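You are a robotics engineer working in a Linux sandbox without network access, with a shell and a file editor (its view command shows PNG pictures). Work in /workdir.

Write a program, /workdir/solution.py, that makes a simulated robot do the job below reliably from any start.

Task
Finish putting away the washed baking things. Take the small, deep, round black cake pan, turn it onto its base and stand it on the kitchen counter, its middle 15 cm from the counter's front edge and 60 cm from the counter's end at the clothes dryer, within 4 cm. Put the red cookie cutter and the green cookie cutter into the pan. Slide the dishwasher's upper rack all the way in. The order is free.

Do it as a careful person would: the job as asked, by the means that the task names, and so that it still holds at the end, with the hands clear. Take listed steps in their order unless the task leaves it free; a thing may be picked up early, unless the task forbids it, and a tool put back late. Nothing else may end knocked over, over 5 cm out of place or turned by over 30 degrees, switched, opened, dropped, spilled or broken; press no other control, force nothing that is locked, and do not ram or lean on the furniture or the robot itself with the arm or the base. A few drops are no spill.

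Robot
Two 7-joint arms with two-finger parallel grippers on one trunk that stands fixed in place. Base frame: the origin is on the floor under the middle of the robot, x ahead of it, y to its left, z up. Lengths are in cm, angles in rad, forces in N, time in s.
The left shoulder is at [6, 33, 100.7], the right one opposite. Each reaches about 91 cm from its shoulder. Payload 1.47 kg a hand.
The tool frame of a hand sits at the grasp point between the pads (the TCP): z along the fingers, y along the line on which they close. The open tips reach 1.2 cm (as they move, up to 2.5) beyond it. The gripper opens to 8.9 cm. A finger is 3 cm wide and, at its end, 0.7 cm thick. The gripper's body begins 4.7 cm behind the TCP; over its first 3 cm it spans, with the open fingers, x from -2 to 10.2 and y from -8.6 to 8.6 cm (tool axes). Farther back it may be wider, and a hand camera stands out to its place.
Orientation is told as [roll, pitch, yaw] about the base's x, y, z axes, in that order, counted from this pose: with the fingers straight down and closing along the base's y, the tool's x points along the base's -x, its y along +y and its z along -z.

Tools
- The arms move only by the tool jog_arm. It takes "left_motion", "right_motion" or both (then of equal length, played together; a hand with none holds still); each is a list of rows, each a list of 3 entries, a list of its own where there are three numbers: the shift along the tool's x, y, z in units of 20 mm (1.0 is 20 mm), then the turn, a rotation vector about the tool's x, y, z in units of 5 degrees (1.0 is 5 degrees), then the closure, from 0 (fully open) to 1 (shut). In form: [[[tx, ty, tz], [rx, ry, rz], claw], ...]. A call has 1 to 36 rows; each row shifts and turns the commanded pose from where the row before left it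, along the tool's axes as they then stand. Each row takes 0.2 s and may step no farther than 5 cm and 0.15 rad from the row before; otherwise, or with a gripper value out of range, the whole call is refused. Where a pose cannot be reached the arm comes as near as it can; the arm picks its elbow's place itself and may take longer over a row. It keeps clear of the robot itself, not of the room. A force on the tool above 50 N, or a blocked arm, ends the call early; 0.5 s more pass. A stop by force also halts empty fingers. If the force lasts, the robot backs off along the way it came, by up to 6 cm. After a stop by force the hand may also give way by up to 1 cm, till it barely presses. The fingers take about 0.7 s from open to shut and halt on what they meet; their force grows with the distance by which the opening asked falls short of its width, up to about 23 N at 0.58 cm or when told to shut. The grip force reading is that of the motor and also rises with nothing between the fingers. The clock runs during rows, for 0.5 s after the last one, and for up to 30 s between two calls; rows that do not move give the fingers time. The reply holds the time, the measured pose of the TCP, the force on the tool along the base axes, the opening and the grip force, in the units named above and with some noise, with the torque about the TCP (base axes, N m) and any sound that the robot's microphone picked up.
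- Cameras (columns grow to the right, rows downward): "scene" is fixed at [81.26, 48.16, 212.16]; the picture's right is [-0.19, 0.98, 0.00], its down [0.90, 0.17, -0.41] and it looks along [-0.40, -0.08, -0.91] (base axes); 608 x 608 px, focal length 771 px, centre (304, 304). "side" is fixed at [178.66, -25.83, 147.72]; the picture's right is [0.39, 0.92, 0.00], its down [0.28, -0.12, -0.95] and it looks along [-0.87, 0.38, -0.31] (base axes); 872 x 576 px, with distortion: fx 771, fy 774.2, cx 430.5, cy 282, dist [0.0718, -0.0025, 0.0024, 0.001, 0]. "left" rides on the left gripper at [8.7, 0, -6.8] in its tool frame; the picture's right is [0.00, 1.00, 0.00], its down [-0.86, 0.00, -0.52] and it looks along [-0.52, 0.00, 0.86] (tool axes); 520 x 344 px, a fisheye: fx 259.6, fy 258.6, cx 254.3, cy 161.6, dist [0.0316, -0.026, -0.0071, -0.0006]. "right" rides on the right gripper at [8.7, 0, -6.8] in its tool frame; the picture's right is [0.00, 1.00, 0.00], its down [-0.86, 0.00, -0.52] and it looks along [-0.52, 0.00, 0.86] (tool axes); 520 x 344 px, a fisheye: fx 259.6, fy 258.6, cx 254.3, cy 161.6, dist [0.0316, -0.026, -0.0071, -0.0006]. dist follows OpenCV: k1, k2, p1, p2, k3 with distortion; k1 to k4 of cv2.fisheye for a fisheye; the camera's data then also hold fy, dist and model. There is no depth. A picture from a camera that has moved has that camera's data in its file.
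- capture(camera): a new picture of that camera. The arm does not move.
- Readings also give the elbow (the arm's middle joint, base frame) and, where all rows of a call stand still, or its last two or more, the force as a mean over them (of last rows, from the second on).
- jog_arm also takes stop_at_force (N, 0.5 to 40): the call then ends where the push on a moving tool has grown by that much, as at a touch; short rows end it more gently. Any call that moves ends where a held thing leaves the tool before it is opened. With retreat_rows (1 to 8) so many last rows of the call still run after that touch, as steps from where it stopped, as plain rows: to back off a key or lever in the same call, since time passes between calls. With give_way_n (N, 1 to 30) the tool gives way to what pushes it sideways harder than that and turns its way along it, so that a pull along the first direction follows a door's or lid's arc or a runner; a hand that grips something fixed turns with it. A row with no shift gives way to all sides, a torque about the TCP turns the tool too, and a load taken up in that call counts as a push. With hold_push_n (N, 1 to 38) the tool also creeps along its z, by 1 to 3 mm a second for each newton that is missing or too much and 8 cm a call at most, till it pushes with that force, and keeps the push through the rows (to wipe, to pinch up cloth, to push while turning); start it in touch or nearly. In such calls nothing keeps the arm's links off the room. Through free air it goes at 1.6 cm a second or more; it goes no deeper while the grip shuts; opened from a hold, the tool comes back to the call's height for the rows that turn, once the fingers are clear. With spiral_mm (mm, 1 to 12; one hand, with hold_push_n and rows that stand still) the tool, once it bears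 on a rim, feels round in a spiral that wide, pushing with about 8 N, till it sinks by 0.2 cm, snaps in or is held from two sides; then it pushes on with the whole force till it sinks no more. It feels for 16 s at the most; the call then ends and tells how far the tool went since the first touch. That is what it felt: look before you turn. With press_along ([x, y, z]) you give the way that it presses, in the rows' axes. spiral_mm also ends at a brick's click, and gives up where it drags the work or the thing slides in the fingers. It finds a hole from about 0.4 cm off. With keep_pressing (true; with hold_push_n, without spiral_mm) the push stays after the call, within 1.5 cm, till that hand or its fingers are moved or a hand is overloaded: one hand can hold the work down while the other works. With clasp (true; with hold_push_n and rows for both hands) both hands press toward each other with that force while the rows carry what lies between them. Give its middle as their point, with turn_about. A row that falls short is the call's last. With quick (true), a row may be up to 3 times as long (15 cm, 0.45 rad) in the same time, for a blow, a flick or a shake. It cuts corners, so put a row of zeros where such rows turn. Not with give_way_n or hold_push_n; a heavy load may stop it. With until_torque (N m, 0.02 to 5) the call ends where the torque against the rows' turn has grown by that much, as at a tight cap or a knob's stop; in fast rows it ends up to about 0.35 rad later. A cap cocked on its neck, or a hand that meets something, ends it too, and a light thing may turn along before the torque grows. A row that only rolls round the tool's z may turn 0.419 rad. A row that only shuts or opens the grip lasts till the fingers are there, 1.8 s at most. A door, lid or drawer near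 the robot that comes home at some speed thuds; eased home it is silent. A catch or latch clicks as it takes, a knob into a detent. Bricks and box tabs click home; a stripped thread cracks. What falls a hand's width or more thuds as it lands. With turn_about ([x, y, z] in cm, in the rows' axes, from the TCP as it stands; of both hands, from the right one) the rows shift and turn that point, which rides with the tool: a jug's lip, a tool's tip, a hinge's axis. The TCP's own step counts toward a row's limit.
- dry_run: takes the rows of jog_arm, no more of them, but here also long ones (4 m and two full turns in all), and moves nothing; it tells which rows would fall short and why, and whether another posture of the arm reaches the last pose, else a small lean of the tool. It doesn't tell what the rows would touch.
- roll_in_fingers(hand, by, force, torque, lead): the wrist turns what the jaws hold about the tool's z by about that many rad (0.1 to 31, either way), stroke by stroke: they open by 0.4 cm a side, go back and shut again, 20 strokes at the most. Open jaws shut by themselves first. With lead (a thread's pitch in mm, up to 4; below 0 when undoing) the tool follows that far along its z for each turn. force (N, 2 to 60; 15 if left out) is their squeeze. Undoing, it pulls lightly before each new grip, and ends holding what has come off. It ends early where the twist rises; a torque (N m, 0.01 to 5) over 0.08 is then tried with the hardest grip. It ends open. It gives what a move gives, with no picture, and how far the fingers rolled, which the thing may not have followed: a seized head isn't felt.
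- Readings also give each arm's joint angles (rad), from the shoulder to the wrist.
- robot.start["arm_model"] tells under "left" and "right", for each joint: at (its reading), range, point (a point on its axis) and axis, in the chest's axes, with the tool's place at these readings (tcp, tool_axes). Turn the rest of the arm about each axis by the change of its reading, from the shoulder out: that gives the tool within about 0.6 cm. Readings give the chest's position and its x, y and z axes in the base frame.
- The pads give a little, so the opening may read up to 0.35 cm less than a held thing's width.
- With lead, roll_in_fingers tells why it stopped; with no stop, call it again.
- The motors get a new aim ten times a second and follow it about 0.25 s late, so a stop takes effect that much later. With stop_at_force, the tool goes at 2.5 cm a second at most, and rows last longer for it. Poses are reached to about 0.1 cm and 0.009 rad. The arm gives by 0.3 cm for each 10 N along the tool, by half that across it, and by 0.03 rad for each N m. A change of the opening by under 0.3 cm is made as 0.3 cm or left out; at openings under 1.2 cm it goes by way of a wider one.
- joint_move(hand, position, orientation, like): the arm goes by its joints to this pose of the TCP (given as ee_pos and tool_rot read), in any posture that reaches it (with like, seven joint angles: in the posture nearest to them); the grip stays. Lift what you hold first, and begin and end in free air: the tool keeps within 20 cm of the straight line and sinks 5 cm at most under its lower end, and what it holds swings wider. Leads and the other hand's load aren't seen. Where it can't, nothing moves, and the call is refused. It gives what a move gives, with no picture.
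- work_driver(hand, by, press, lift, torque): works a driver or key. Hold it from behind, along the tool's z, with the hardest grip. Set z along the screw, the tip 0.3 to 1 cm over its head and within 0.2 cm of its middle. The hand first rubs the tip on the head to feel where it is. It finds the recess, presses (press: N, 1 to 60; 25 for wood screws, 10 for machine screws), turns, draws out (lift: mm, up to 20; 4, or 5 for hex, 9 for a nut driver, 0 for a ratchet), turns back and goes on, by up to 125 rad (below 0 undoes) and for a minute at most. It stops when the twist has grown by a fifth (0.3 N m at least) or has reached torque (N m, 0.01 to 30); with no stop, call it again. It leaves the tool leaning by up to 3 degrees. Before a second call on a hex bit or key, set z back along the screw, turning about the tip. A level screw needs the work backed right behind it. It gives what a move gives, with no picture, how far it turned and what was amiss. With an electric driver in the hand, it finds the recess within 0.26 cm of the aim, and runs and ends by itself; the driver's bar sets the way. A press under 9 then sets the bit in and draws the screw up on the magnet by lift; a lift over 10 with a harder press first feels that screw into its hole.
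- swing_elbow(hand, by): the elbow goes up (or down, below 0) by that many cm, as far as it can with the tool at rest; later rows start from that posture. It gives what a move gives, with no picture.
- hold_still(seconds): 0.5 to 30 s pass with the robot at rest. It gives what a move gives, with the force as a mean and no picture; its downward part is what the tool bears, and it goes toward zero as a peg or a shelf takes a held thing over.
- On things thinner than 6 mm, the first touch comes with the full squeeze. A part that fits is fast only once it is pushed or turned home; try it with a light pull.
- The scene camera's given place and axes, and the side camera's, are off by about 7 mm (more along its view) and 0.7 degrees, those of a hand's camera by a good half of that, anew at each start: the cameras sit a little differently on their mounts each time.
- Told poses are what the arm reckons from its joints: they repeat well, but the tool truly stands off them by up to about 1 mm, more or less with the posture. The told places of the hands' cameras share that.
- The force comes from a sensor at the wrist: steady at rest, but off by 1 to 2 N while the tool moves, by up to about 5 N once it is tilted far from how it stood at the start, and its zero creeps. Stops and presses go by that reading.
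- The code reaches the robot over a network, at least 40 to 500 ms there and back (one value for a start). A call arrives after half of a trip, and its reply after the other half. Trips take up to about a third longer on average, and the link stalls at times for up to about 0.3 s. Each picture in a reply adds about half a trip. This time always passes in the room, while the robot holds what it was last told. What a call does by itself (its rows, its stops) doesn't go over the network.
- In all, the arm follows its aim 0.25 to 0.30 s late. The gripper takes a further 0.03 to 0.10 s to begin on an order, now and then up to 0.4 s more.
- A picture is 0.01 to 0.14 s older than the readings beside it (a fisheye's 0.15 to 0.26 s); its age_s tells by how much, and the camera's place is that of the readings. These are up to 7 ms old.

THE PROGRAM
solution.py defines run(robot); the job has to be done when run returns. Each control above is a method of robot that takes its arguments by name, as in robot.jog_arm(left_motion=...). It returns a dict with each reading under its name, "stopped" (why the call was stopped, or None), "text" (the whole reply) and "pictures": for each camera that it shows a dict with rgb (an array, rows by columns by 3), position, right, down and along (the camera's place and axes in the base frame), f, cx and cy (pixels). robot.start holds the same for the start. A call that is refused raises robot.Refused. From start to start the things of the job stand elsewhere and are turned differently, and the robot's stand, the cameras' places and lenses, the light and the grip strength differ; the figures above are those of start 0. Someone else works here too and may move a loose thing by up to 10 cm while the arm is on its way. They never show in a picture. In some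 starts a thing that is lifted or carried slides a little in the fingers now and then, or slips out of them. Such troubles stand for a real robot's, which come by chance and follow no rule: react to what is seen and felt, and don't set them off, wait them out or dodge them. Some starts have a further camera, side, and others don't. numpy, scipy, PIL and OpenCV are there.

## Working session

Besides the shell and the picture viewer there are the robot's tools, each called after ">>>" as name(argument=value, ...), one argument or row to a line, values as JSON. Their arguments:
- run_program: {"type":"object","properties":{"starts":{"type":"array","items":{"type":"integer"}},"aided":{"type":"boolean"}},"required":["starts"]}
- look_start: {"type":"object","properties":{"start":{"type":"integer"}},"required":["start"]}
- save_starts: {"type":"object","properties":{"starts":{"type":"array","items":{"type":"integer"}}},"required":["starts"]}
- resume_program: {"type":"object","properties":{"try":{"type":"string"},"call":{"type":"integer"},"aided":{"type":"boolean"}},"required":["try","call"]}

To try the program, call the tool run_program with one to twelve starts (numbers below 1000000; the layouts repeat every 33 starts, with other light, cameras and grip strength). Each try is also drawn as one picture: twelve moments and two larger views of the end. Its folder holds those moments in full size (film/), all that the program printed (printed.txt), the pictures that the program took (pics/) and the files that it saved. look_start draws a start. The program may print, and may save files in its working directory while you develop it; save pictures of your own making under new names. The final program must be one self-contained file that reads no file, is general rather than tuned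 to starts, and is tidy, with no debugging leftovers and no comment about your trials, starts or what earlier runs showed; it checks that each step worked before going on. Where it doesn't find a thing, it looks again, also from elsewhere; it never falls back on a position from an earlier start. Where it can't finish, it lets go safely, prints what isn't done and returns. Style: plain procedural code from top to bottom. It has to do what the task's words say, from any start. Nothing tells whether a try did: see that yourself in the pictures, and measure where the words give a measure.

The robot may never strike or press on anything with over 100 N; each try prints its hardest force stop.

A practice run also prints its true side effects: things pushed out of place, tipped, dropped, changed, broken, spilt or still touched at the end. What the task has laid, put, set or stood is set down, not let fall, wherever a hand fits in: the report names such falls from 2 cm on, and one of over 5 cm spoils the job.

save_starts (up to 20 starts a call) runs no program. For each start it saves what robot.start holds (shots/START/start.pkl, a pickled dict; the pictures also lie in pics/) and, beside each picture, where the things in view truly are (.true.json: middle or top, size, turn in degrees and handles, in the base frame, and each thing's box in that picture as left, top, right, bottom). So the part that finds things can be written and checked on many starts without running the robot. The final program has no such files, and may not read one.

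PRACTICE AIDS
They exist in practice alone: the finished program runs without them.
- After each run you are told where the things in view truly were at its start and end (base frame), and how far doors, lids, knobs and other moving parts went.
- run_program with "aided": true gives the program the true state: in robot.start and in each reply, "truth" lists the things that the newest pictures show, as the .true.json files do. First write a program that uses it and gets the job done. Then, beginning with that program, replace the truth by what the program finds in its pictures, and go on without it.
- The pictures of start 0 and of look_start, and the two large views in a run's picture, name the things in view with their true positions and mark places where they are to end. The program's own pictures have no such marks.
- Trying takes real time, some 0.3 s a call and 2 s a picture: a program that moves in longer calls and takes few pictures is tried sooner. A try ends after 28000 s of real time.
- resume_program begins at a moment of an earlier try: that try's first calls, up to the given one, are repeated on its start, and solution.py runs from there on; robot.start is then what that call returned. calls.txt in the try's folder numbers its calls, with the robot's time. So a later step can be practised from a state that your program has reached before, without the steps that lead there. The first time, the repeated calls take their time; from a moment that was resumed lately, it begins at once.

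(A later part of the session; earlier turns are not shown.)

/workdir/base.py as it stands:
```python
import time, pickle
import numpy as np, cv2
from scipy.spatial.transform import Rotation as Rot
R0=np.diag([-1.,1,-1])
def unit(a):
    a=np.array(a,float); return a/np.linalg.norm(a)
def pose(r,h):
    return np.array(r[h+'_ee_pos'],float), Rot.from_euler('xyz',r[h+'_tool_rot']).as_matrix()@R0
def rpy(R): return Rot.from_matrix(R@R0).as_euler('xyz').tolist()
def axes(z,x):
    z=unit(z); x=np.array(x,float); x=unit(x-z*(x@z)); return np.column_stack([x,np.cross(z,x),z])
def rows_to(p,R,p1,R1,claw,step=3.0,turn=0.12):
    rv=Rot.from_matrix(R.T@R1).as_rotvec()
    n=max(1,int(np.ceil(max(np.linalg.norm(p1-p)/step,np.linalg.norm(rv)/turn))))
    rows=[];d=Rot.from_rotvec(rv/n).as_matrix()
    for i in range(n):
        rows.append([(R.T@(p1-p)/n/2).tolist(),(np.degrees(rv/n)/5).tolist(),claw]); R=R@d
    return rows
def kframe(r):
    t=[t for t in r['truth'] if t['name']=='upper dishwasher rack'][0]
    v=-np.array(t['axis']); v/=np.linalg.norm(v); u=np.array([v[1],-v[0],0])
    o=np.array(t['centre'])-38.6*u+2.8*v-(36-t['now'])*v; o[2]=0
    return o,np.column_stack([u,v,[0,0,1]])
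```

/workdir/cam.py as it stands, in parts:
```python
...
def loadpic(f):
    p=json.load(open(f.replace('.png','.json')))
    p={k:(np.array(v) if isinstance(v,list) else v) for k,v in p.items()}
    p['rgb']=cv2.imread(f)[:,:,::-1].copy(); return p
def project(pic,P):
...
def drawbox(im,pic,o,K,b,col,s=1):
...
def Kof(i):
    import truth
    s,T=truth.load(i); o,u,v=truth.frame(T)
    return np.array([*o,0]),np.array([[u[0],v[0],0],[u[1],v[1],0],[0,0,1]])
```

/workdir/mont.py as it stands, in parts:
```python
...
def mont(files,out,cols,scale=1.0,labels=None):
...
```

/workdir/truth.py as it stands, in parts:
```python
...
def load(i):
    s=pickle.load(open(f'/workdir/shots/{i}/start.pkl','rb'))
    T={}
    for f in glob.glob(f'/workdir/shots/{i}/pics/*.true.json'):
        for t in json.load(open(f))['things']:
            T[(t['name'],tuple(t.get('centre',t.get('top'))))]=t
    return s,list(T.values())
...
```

View /workdir/v/a.png

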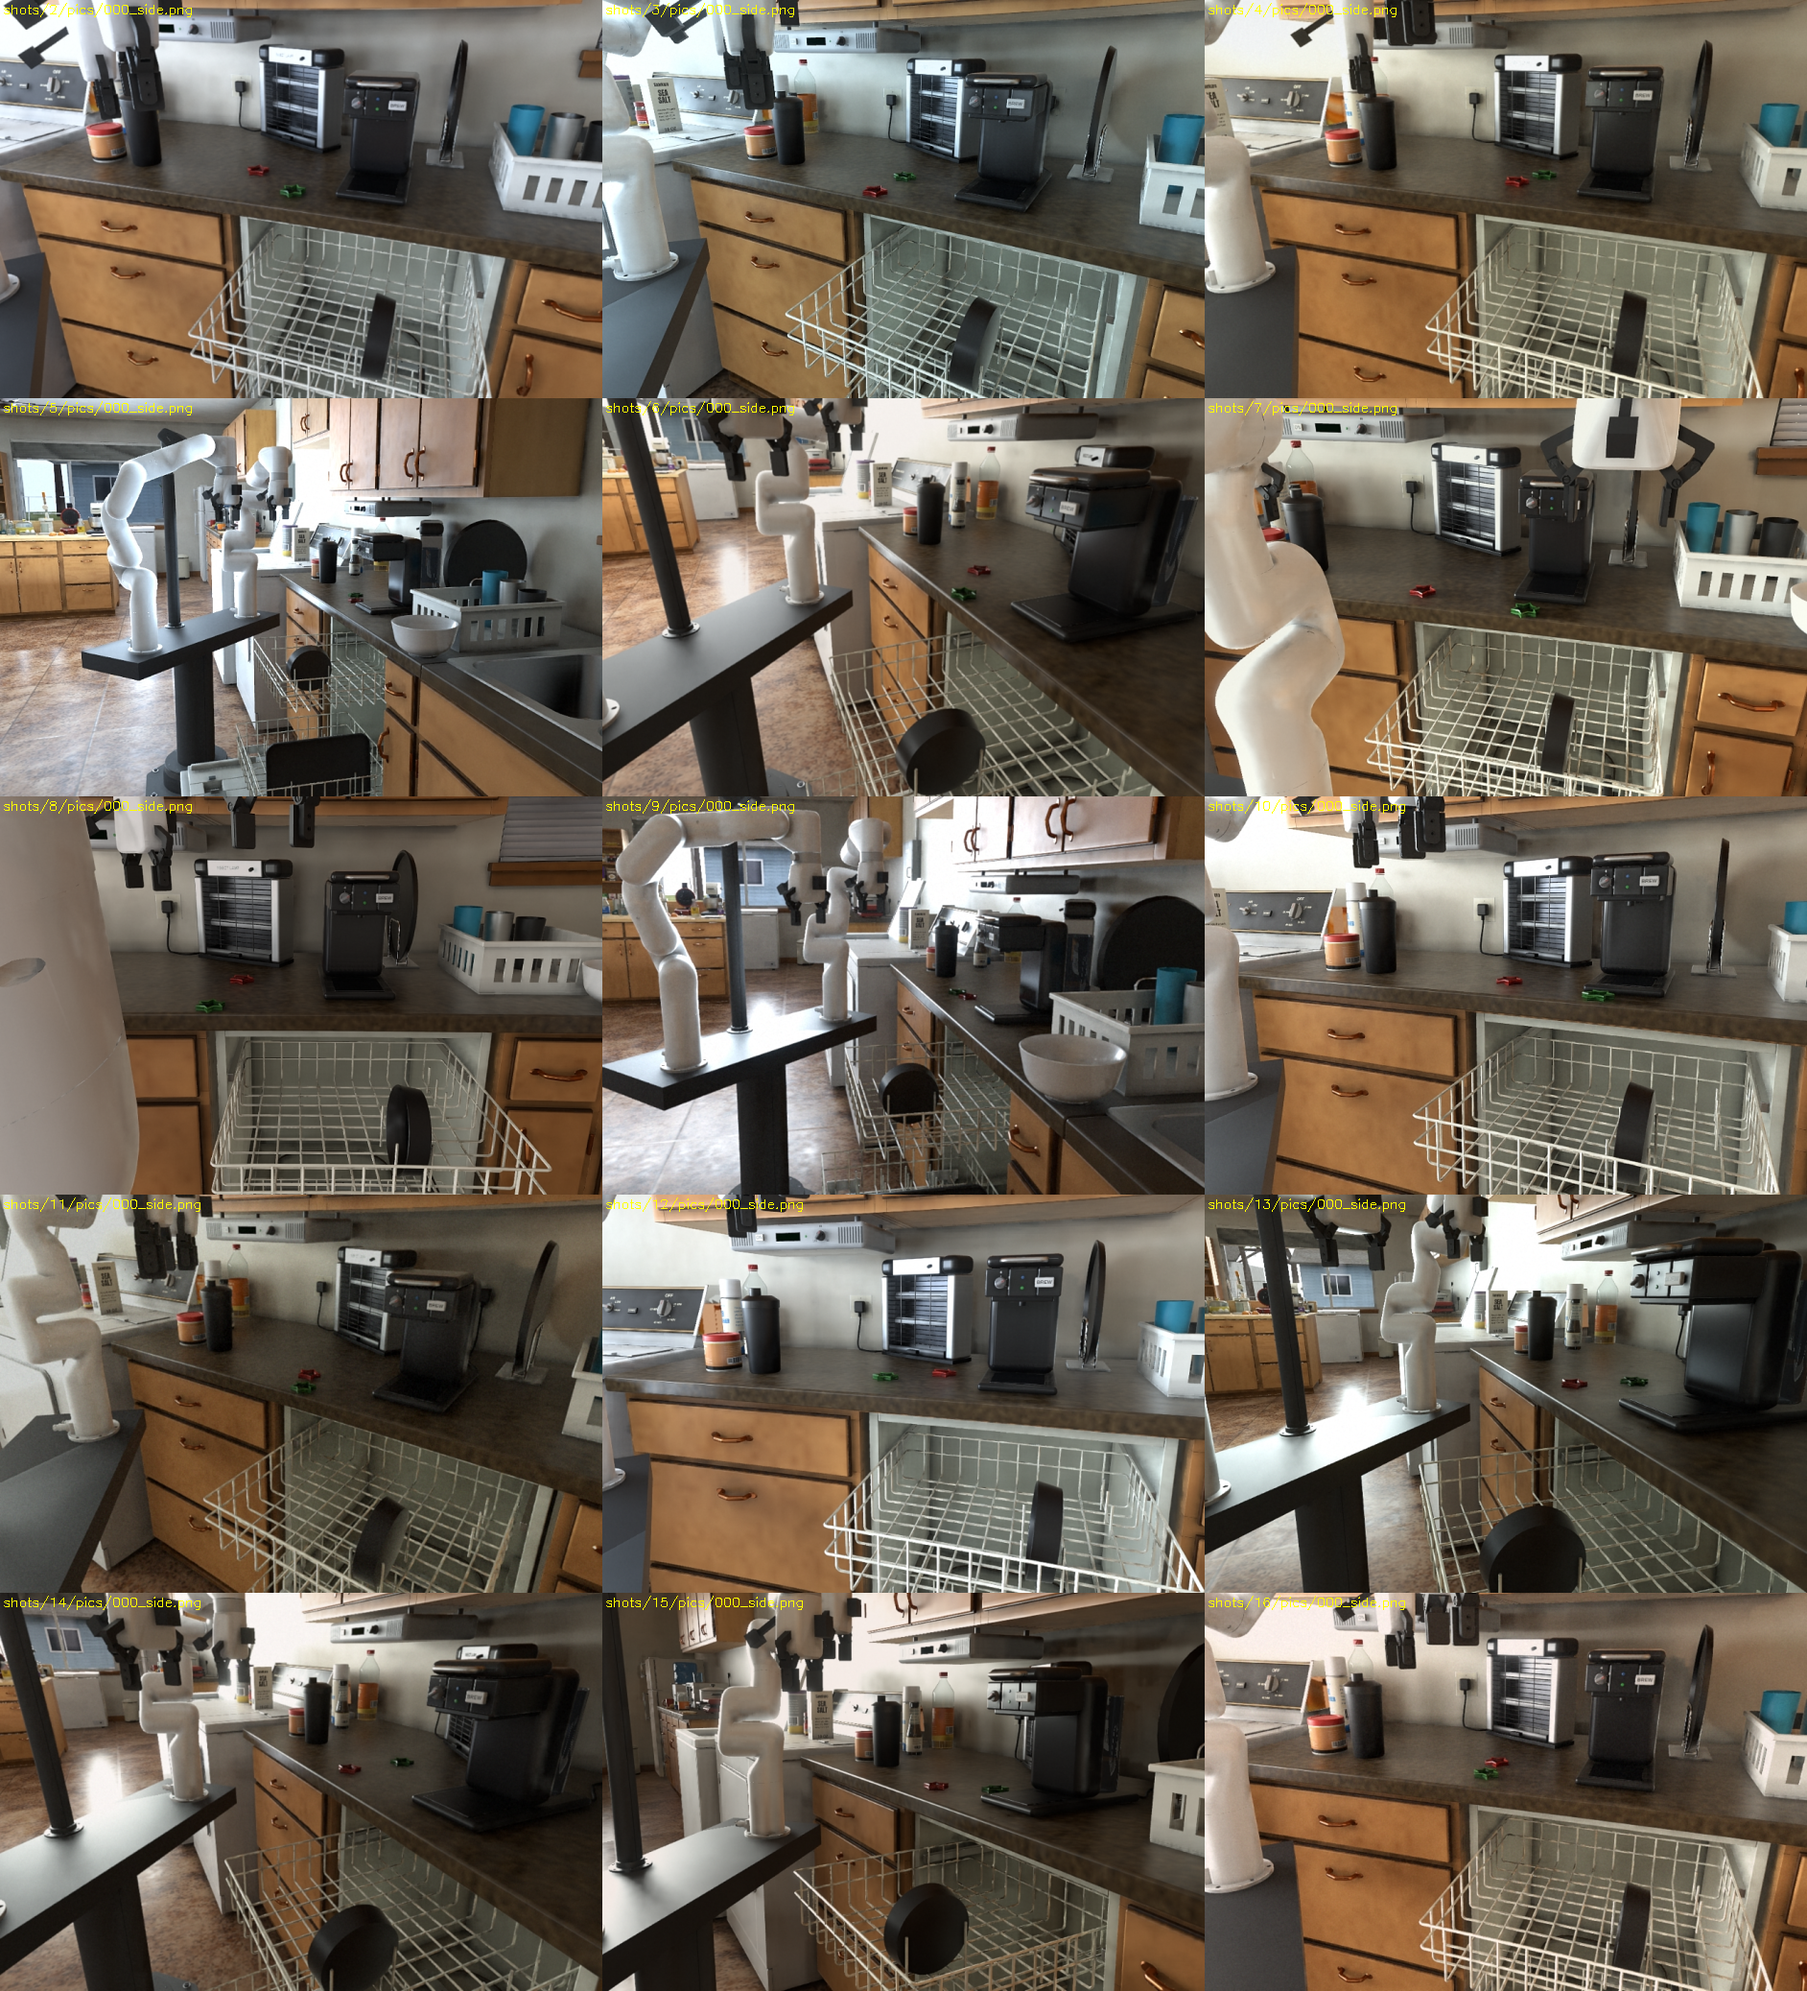

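```bash
cd /workdir; cat > ov.py <<'E'
from cam import *; from mont import mont
B={'counter':(-60,140,0,64,87,91),'wallcab':(-60,62,31,64,135,200),'radio':(-35,3,29,55,122,131),
'shaker':(-29.2,-19.6,11.1,20.7,91,112.3),'tub':(-41.6,-32.4,11.4,20.6,91,100.5),
'head':(32,48,8.5,38.5,108,118),'col':(32,48,21,38.5,91,108),'tray':(32,48,8.5,38.5,91,93.5),
'heater':(0,26,38,58,91,122),'rack':(11.6,65.6,-26.5,21,65.5,76),'open':(9.5,67.7,3,4,20,85),'lower':(11.6,65.6,-36,10,20,48),
'basket':(72,115,15,50,91,105)}
import sys
ims=[]
for i in map(int,sys.argv[1:]):
    pic=loadpic(f'shots/{i}/pics/000_side.png'); o,K=Kof(i); im=cv2.convertScaleAbs(pic['rgb'][:,:,::-1],alpha=1.3)
    for k,b in B.items(): drawbox(im,pic,o,K,b,(0,255,0) if k not in('open','radio') else (255,0,255))
    ims.append(im)
mont(ims,'v/a.png',2,1.1)
E
python3 ov.py 12 9 14 5
```

```text
(no output)
```

View /workdir/v/a.png

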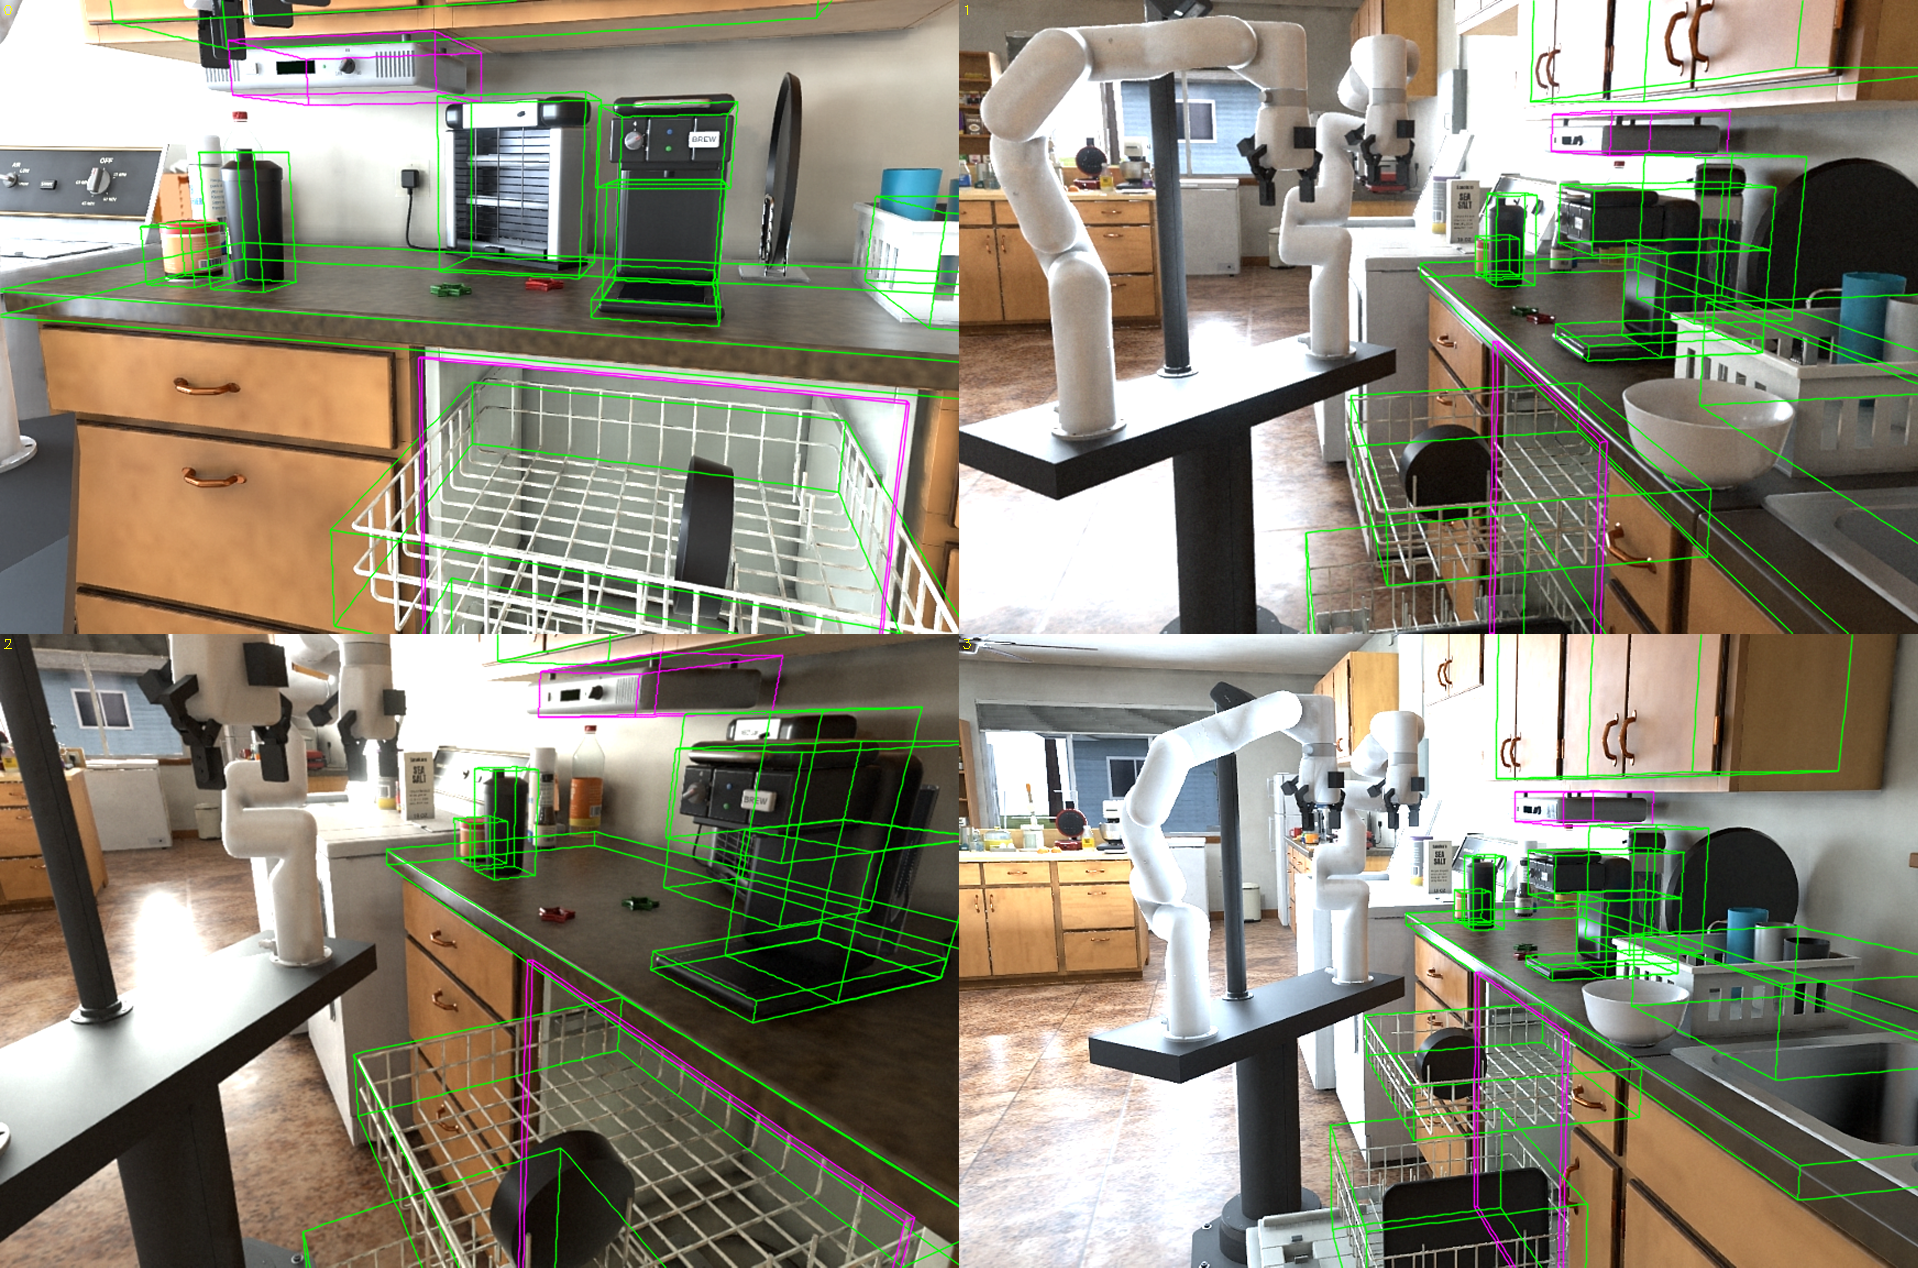

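```bash
cd /workdir; cat > kin0.py <<'E'
from base import *
def model(start,h):
    m={k:np.array(v,float) for k,v in start['arm_model'][h].items()}
    m['point']=m['point']+start['chest position']; m['tcp']=m['tcp']+start['chest position']
    return m
def chain(m,q):
    n=len(q); R=np.tile(np.eye(3),(n,1,1)); t=np.zeros((n,3)); P=[];A=[]
    for j in range(7):
        p=R@m['point'][j]+t; P.append(p); A.append(R@m['axis'][j])
        R=R@Rot.from_rotvec(np.outer(q[:,j]-m['at'][j],m['axis'][j])).as_matrix(); t=p-R@m['point'][j]
    return np.stack(P,1),np.stack(A,1),R@m['tcp']+t,R@m['tool_axes'].T
def ik(m,q,p,R,it=10,w=np.ones(7)):
    for _ in range(it):
        P,A,t,T=chain(m,q)
        e=np.concatenate([p-t,20*Rot.from_matrix(R@T.transpose(0,2,1)).as_rotvec()],1)
        J=np.concatenate([np.cross(A,t[:,None]-P),20*A],2)*w[None,:,None]
        d=(J@np.linalg.solve(J.transpose(0,2,1)@J+1*np.eye(6),e[...,None]))[...,0]*w
        d*=np.minimum(1,0.4/(np.abs(d).max(1,keepdims=True)+1e-9))
        q=np.clip(q+d,m['range'][:,0],m['range'][:,1])
    return q,np.linalg.norm(e,axis=1)
if __name__=='__main__':
    import truth
    s,T=truth.load(0); m=model(s,'left')
    q=np.array([s['left_joint angles']]); p,R=pose(s,'left')
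    for pos,rot,real in [([37.02, 40.99, 105.01],[0,0,0],[-0.955, -0.649, 0.517, 2.292, 0.305, 1.442, 2.571]),([48.96, 40.91, 91.97],[0.0, -0.46, -0.004],[-0.831, -0.342, 0.67, 2.618, 0.717, 0.421, 2.391]),([49.03, 39.59, 96.56],[-0.696, -0.21, 1.255],[-1.323, -0.934, 1.026, 2.658, 1.569, 0.918, 3.058]),([50.92, 40.93, 87.97],[-1.187, -0.002, 1.565],[-1.587, -0.752, 1.499, 2.806, 2.731, 0.997, 2.492])]:
        p1,R1=pose({'left_ee_pos':pos,'left_tool_rot':rot},'left')
        rv=Rot.from_matrix(R1@R.T).as_rotvec()
        for a in np.linspace(0,1,30):
            q,e=ik(m,q,p+a*(p1-p),Rot.from_rotvec(a*rv).as_matrix()@R,3)
        print(q.round(3),e.round(2),real,(chain(m,np.array([real]))[2]-p1).round(2)); p,R=p1,R1; q=np.array([real])
E
python3 kin0.py
```

```text
[[-0.962 -0.653  0.522  2.291  0.31   1.443  2.567]] [0.] [-0.955, -0.649, 0.517, 2.292, 0.305, 1.442, 2.571] [[-0.05  0.05 -0.09]]
[[-0.839 -0.345  0.679  2.619  0.727  0.424  2.384]] [0.] [-0.831, -0.342, 0.67, 2.618, 0.717, 0.421, 2.391] [[0.05 0.09 0.04]]
[[-0.821 -0.541  0.686  2.677  1.305  0.448  3.054]] [1.68] [-1.323, -0.934, 1.026, 2.658, 1.569, 0.918, 3.058] [[0.01 0.01 0.03]]
[[-1.587 -0.769  1.505  2.809  2.733  1.004  2.506]] [0.] [-1.587, -0.752, 1.499, 2.806, 2.731, 0.997, 2.492] [[0.08 0.   0.07]]
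```

```bash
cd /workdir; mkdir -p src; cat > src/10_head.py <<'E'
"""Stands the cake pan on the counter, puts both cookie cutters into it and slides the rack in.

Lengths are in cm. Places are told in the room's frame: its origin lies on the floor under the
counter's front edge, in front of the pan's goal; x runs along the counter away from the dryer,
y into the counter and z up. A pose is a pair (position, matrix with the axes as its columns).
"""
import cv2
import numpy as np
from scipy.ndimage import map_coordinates
from scipy.optimize import least_squares
from scipy.spatial.transform import Rotation

# The job
GOAL = np.array([0.0, 15.0])
GOAL_FROM_END = 60.0
COLOURS = ("red", "green")

# Sizes of the things and of the furniture
COUNTER_Z, COUNTER_THICKNESS = 91.0, 4.0
PAN_RIM, PAN_BASE, PAN_DEPTH = 7.8, 7.4, 4.2
CUTTER_RADIUS, CUTTER_HEIGHT = 2.5, 1.2
RACK_SIDES, RACK_TOP, RACK_SHUT = (12.5, 64.5), 76.0, 9.5

# What the arms keep clear of, as boxes (x from, to, y from, to, z from, to)
FURNITURE = [
    (-60, 200, 0, 70, 87, 91),      # counter top
    (-60, 10, -1, 70, 0, 87),       # drawers
    (67, 200, -1, 70, 0, 87),       # cupboards
    (-140, -61, -14, 70, 0, 94),    # dryer
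    (-140, -60, 10, 70, 94, 125),   # things on the dryer
    (-70, 75, 27, 70, 131, 220),    # wall cupboards
    (-39, 3, 28, 70, 122, 131),     # radio
    (-30, -19, 11, 21, 91, 113),    # shaker
    (-60, -30, 11, 70, 91, 116),    # tub and bottles
    (0, 32, 37, 70, 91, 123),       # heater
    (32, 48, 8.5, 40, 91, 93.5),    # brewer: tray
    (32, 48, 20, 40, 91, 118),      # brewer: column
    (32, 48, 6.5, 40, 108, 119),    # brewer: head
    (48, 200, 30, 70, 91, 125),     # pizza pan
    (70, 200, 2, 70, 91, 115),      # basket and bowl
    (8, 69, -62, 5, 0, 55),         # dishwasher door and lower rack
]
BEAM = (-14, 15, -44, 44, 67, 74)   # the robot's own beam, in its base frame
MAST = (-8, 0, 3)                   # its camera mast: x, y, radius

HANDS = ("left", "right")
FULL_GAP = 8.9
X, Y, Z = np.eye(3)
TOOL_DOWN = np.diag([-1.0, 1.0, -1.0])

state = {}


class Trouble(Exception):
    """A step that did not work and may be tried again."""


E
cat > src/20_geom.py <<'E'
# ---------------------------------------------------------------- geometry

def unit(v):
    return np.asarray(v, float) / np.linalg.norm(v)


def turn(axis, degrees):
    return Rotation.from_rotvec(unit(axis) * np.radians(degrees)).as_matrix()


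def frame(z, x):
    """Axes with this z and with their x as near as can be to the given one."""
    z = unit(z)
    x = unit(x - z * (x @ z))
    return np.column_stack([x, np.cross(z, x), z])


def on_counter(xy, height=0.0):
    return np.array([xy[0], xy[1], COUNTER_Z + height])


def shifted(pose, by):
    return pose[0] + by, pose[1]


def to_room(points):
    return (np.asarray(points, float) - state["origin"]) @ state["axes"]


def to_base(points):
    return state["origin"] + np.asarray(points, float) @ state["axes"].T


def move_room(origin, heading):
    """Puts the room's frame at this point and heading (rad), both told in the frame so far."""
    state["origin"] = to_base([origin[0], origin[1], 0])
    state["axes"] = state["axes"] @ turn(Z, np.degrees(heading))


def tool_pose(hand):
    reading = state["reading"]
    axes = Rotation.from_euler("xyz", reading[hand + "_tool_rot"]).as_matrix() @ TOOL_DOWN
    return to_room(reading[hand + "_ee_pos"]), state["axes"].T @ axes


def joints(hand):
    return np.array([state["reading"][hand + "_joint angles"]], float)


def gap(hand):
    return state["reading"][hand + "_grip_width"]


def tip_length(opening):
    """How far the finger tips reach beyond the TCP: they swing on links 5.5 cm long."""
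    return np.sqrt(5.5 ** 2 - (opening / 2 - 0.9) ** 2) - 3.0


E
cat > src/30_kin.py <<'E'
# ---------------------------------------------------------------- model of the arms

def chain(hand, q):
    """For each row of joint angles: the joints' points and axes, and the tool's place and axes."""
    model, chest = state["arms"][hand], state["reading"]["chest position"]
    rot = np.tile(state["axes"].T @ np.transpose(state["reading"]["chest axes"]), (len(q), 1, 1))
    shift = to_room(chest)
    points, axes = [], []
    for j in range(7):
        points.append(rot @ model["point"][j] + shift)
        axes.append(rot @ model["axis"][j])
        rot = rot @ Rotation.from_rotvec(np.outer(q[:, j] - model["at"][j], model["axis"][j])).as_matrix()
        shift = points[-1] - rot @ model["point"][j]
    return np.stack(points, 1), np.stack(axes, 1), rot @ model["tcp"] + shift, rot @ model["tool_axes"].T


def solve(hand, q, position, axes, rounds):
    """Moves the joints toward the poses by least steps, as the robot does. Gives angles and misses."""
    low, high = state["arms"][hand]["range"].T
    for _ in range(rounds):
        points, spins, tcp, tool = chain(hand, q)
        twist = Rotation.from_matrix(axes @ tool.transpose(0, 2, 1)).as_rotvec()
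        error = np.concatenate([position - tcp, 20 * twist], 1)
        rates = np.concatenate([np.cross(spins, tcp[:, None] - points), 20 * spins], 2)
        step = (rates @ np.linalg.solve(rates.transpose(0, 2, 1) @ rates + np.eye(6), error[..., None]))[..., 0]
        step *= np.minimum(1, 0.4 / (np.abs(step).max(1, keepdims=True) + 1e-9))
        q = np.clip(q + step, low, high)
    return q, np.linalg.norm(error, axis=1)


def arm_balls(hand, q, opening):
    """Balls that cover the arm: upper arm (4), forearm (8), wrist and gripper. Gives centres and radii."""
    points, spins, tcp, tool = chain(hand, q)
    shoulder, elbow, wrist = points[:, 1], points[:, 3], points[:, 5]
    back = spins[:, 4] * np.sum((elbow - wrist) * spins[:, 4], 1, keepdims=True)
    balls = [(shoulder + (elbow - shoulder) * share, 8.0) for share in (0.0, 0.33, 0.67, 1.0)]
    balls += [(wrist + back * share, 6.5 if share > 0.8 else 5.5) for share in (1, 0.84, 0.68, 0.52, 0.36, 0.2)]
    balls += [(wrist + side * 3.0 * spins[:, 5], 5.5) for side in (-1, 1)]
    half = opening / 2
    gripper = [(0, 0, -24.5, 5.0), (0, 0, -20, 4.5), (0, 0, -16, 4.5), (0, 0, -12, 4.6),
               (8.7, 0, -7.2, 2.2), (5.5, 0, -10, 1.5), (-4, 0, -9, 2.4)]
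    for side in (-1, 1):
        gripper += [(0, side * 2.6, -7.8, 3.2), (0, side * (2.2 + half), -4.2, 1.7), (0, side * (1.0 + half), -2, 1.5)]
    balls += [(tcp + tool @ np.array(ball[:3], float), ball[3]) for ball in gripper]
    return np.stack([centre for centre, _ in balls], 1), np.array([radius for _, radius in balls])


def box_distance(points, box):
    low, high = np.array(box[0::2]), np.array(box[1::2])
    return np.linalg.norm(np.maximum(0, np.maximum(low - points, points - high)), axis=-1)


def clearance(hand, q, opening, boxes):
    """For each row of joint angles, the arm's least distance from the room and from the robot itself."""
    centres, radii = arm_balls(hand, q, opening)
    free = np.min([box_distance(centres, box) for box in FURNITURE + boxes], 0)
    own = to_base(centres)
    free = np.minimum(free, box_distance(own, BEAM))
    free = np.minimum(free, np.linalg.norm(own[..., :2] - MAST[:2], axis=-1) - MAST[2])
    other = HANDS[hand == "left"]
    others, other_radii = arm_balls(other, joints(other), FULL_GAP)
    free = np.minimum(free, (np.linalg.norm(centres[:, :, None] - others[0], axis=-1) - other_radii).min(2) - 2)
    column = centres[:, :1] - np.outer([8, 16, 24], Z)
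    root = np.concatenate([column, centres[:, :3]], 1)
    folded = np.linalg.norm(centres[:, 9:, None] - root[:, None], axis=-1).min(2) - 7.5
    free[:, 9:] = np.minimum(free[:, 9:], folded)
    return (free - radii).min(1)


E
cat > ov2.py <<'E'
from cam import *; from mont import mont; import truth,re,ast
exec(''.join(open(f'src/{f}.py').read() for f in('10_head','20_geom','30_kin')))
import cam
def setup(i):
    s,T=truth.load(i); o,K=Kof(i)
    state.update(reading=dict(s),origin=o,axes=K,arms={h:{k:np.array(v,float) for k,v in s['arm_model'][h].items()} for h in HANDS})
    return s
if __name__=='__main__':
  ims=[]
  for i,f,q in [(0,'runs/005_start0/pics/017_side.png',[-1.587, -0.752, 1.499, 2.806, 2.731, 0.997, 2.492]),(0,'runs/005_start0/pics/018_scene.png',[-1.587, -0.752, 1.499, 2.806, 2.731, 0.997, 2.492]),(9,'shots/9/pics/000_side.png',None),(1,'shots/1/pics/000_side.png',None)]:
    setup(i); pic=loadpic(f); im=pic['rgb'][:,:,::-1].copy()
    if q: state['reading']['left_joint angles']=q
    for h in HANDS:
        c,r=arm_balls(h,joints(h),2.7 if q and h=='left' else 8.9); c=to_base(c[0])
        for a,b in zip(c,r):
            d=(a-pic['position'])@pic['along']
            if d>10: cv2.circle(im,tuple(cam.project(pic,a).round().astype(int).tolist()),int(pic['f']*b/d),(0,255,0),1,cv2.LINE_AA)
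    drawbox(im,pic,np.zeros(3),np.eye(3),BEAM,(255,0,255)); drawbox(im,pic,np.zeros(3),np.eye(3),(MAST[0]-3,MAST[0]+3,-3,3,74,170),(255,0,255))
    ims.append(im)
  mont(ims,'v/a.png',2,1.1)
E
python3 ov2.py
```

```text
(no output)
```

View /workdir/v/a.png

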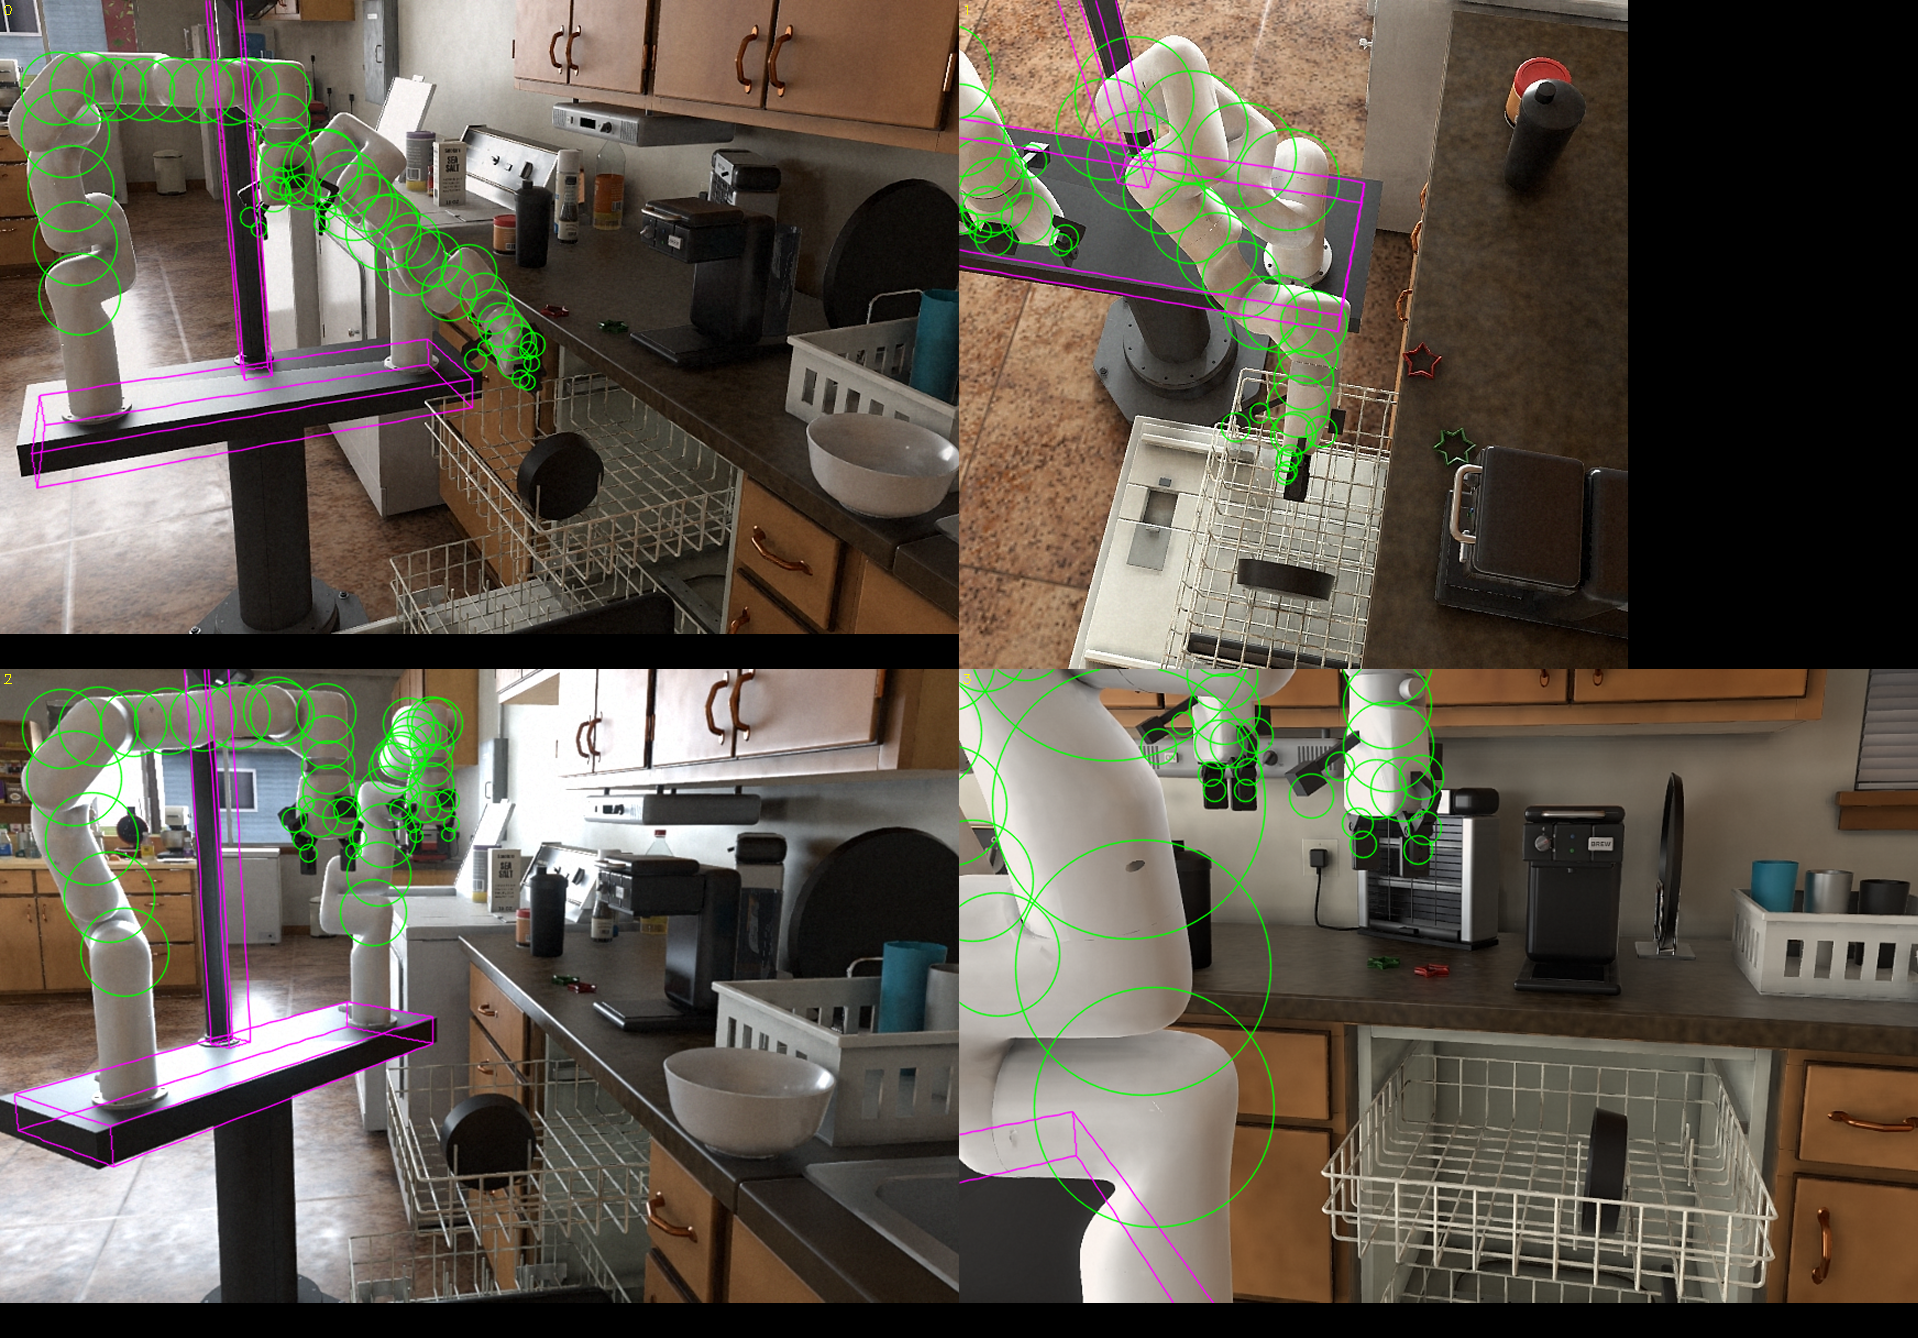

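```bash
cd /workdir; cat > ov3.py <<'E'
from ov2 import *
ims=[]
for i,f,q,crop in [(0,'runs/005_start0/pics/017_side.png',[-1.587, -0.752, 1.499, 2.806, 2.731, 0.997, 2.492],(0,0,540,400)),(0,'runs/005_start0/pics/018_scene.png',[-1.587, -0.752, 1.499, 2.806, 2.731, 0.997, 2.492],(0,0,540,400)),(0,'shots/0/pics/000_scene.png',None,(0,0,540,400)),(8,'shots/8/pics/000_scene.png',None,(68,208,608,608))]:
    setup(i); pic=loadpic(f); im=pic['rgb'][:,:,::-1].copy()
    if q: state['reading']['left_joint angles']=q
    for h in HANDS:
        P,A,t,T=chain(h,joints(h)); P,A=P[0],A[0]
        back=A[4]*((P[3]-P[5])@A[4])
        for c,ax,d,r in [(P[1],A[1],7,5.5),(P[3],A[3],7,5),(P[5]+back*.9,A[3],7,5),(P[5]+back*.7,A[3],4,5),(P[5],A[5],5,4.5),(P[5]+back*.25,A[5],5,4.5)]:
          for sg,col in((1,(0,0,255)),(-1,(255,0,0))):
            a=to_base(c+sg*d*ax); dd=(a-pic['position'])@pic['along']
            if dd>10: cv2.circle(im,tuple(cam.project(pic,a).round().astype(int).tolist()),int(pic['f']*r/dd),col,1,cv2.LINE_AA)
    drawbox(im,pic,np.zeros(3),np.eye(3),(-13,15,-47,47,68.5,74),(255,0,255))
    ims.append(im[crop[1]:crop[3],crop[0]:crop[2]])
mont(ims,'v/a.png',2,1.5)
E
python3 ov3.py
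```

```text
(no output)
```

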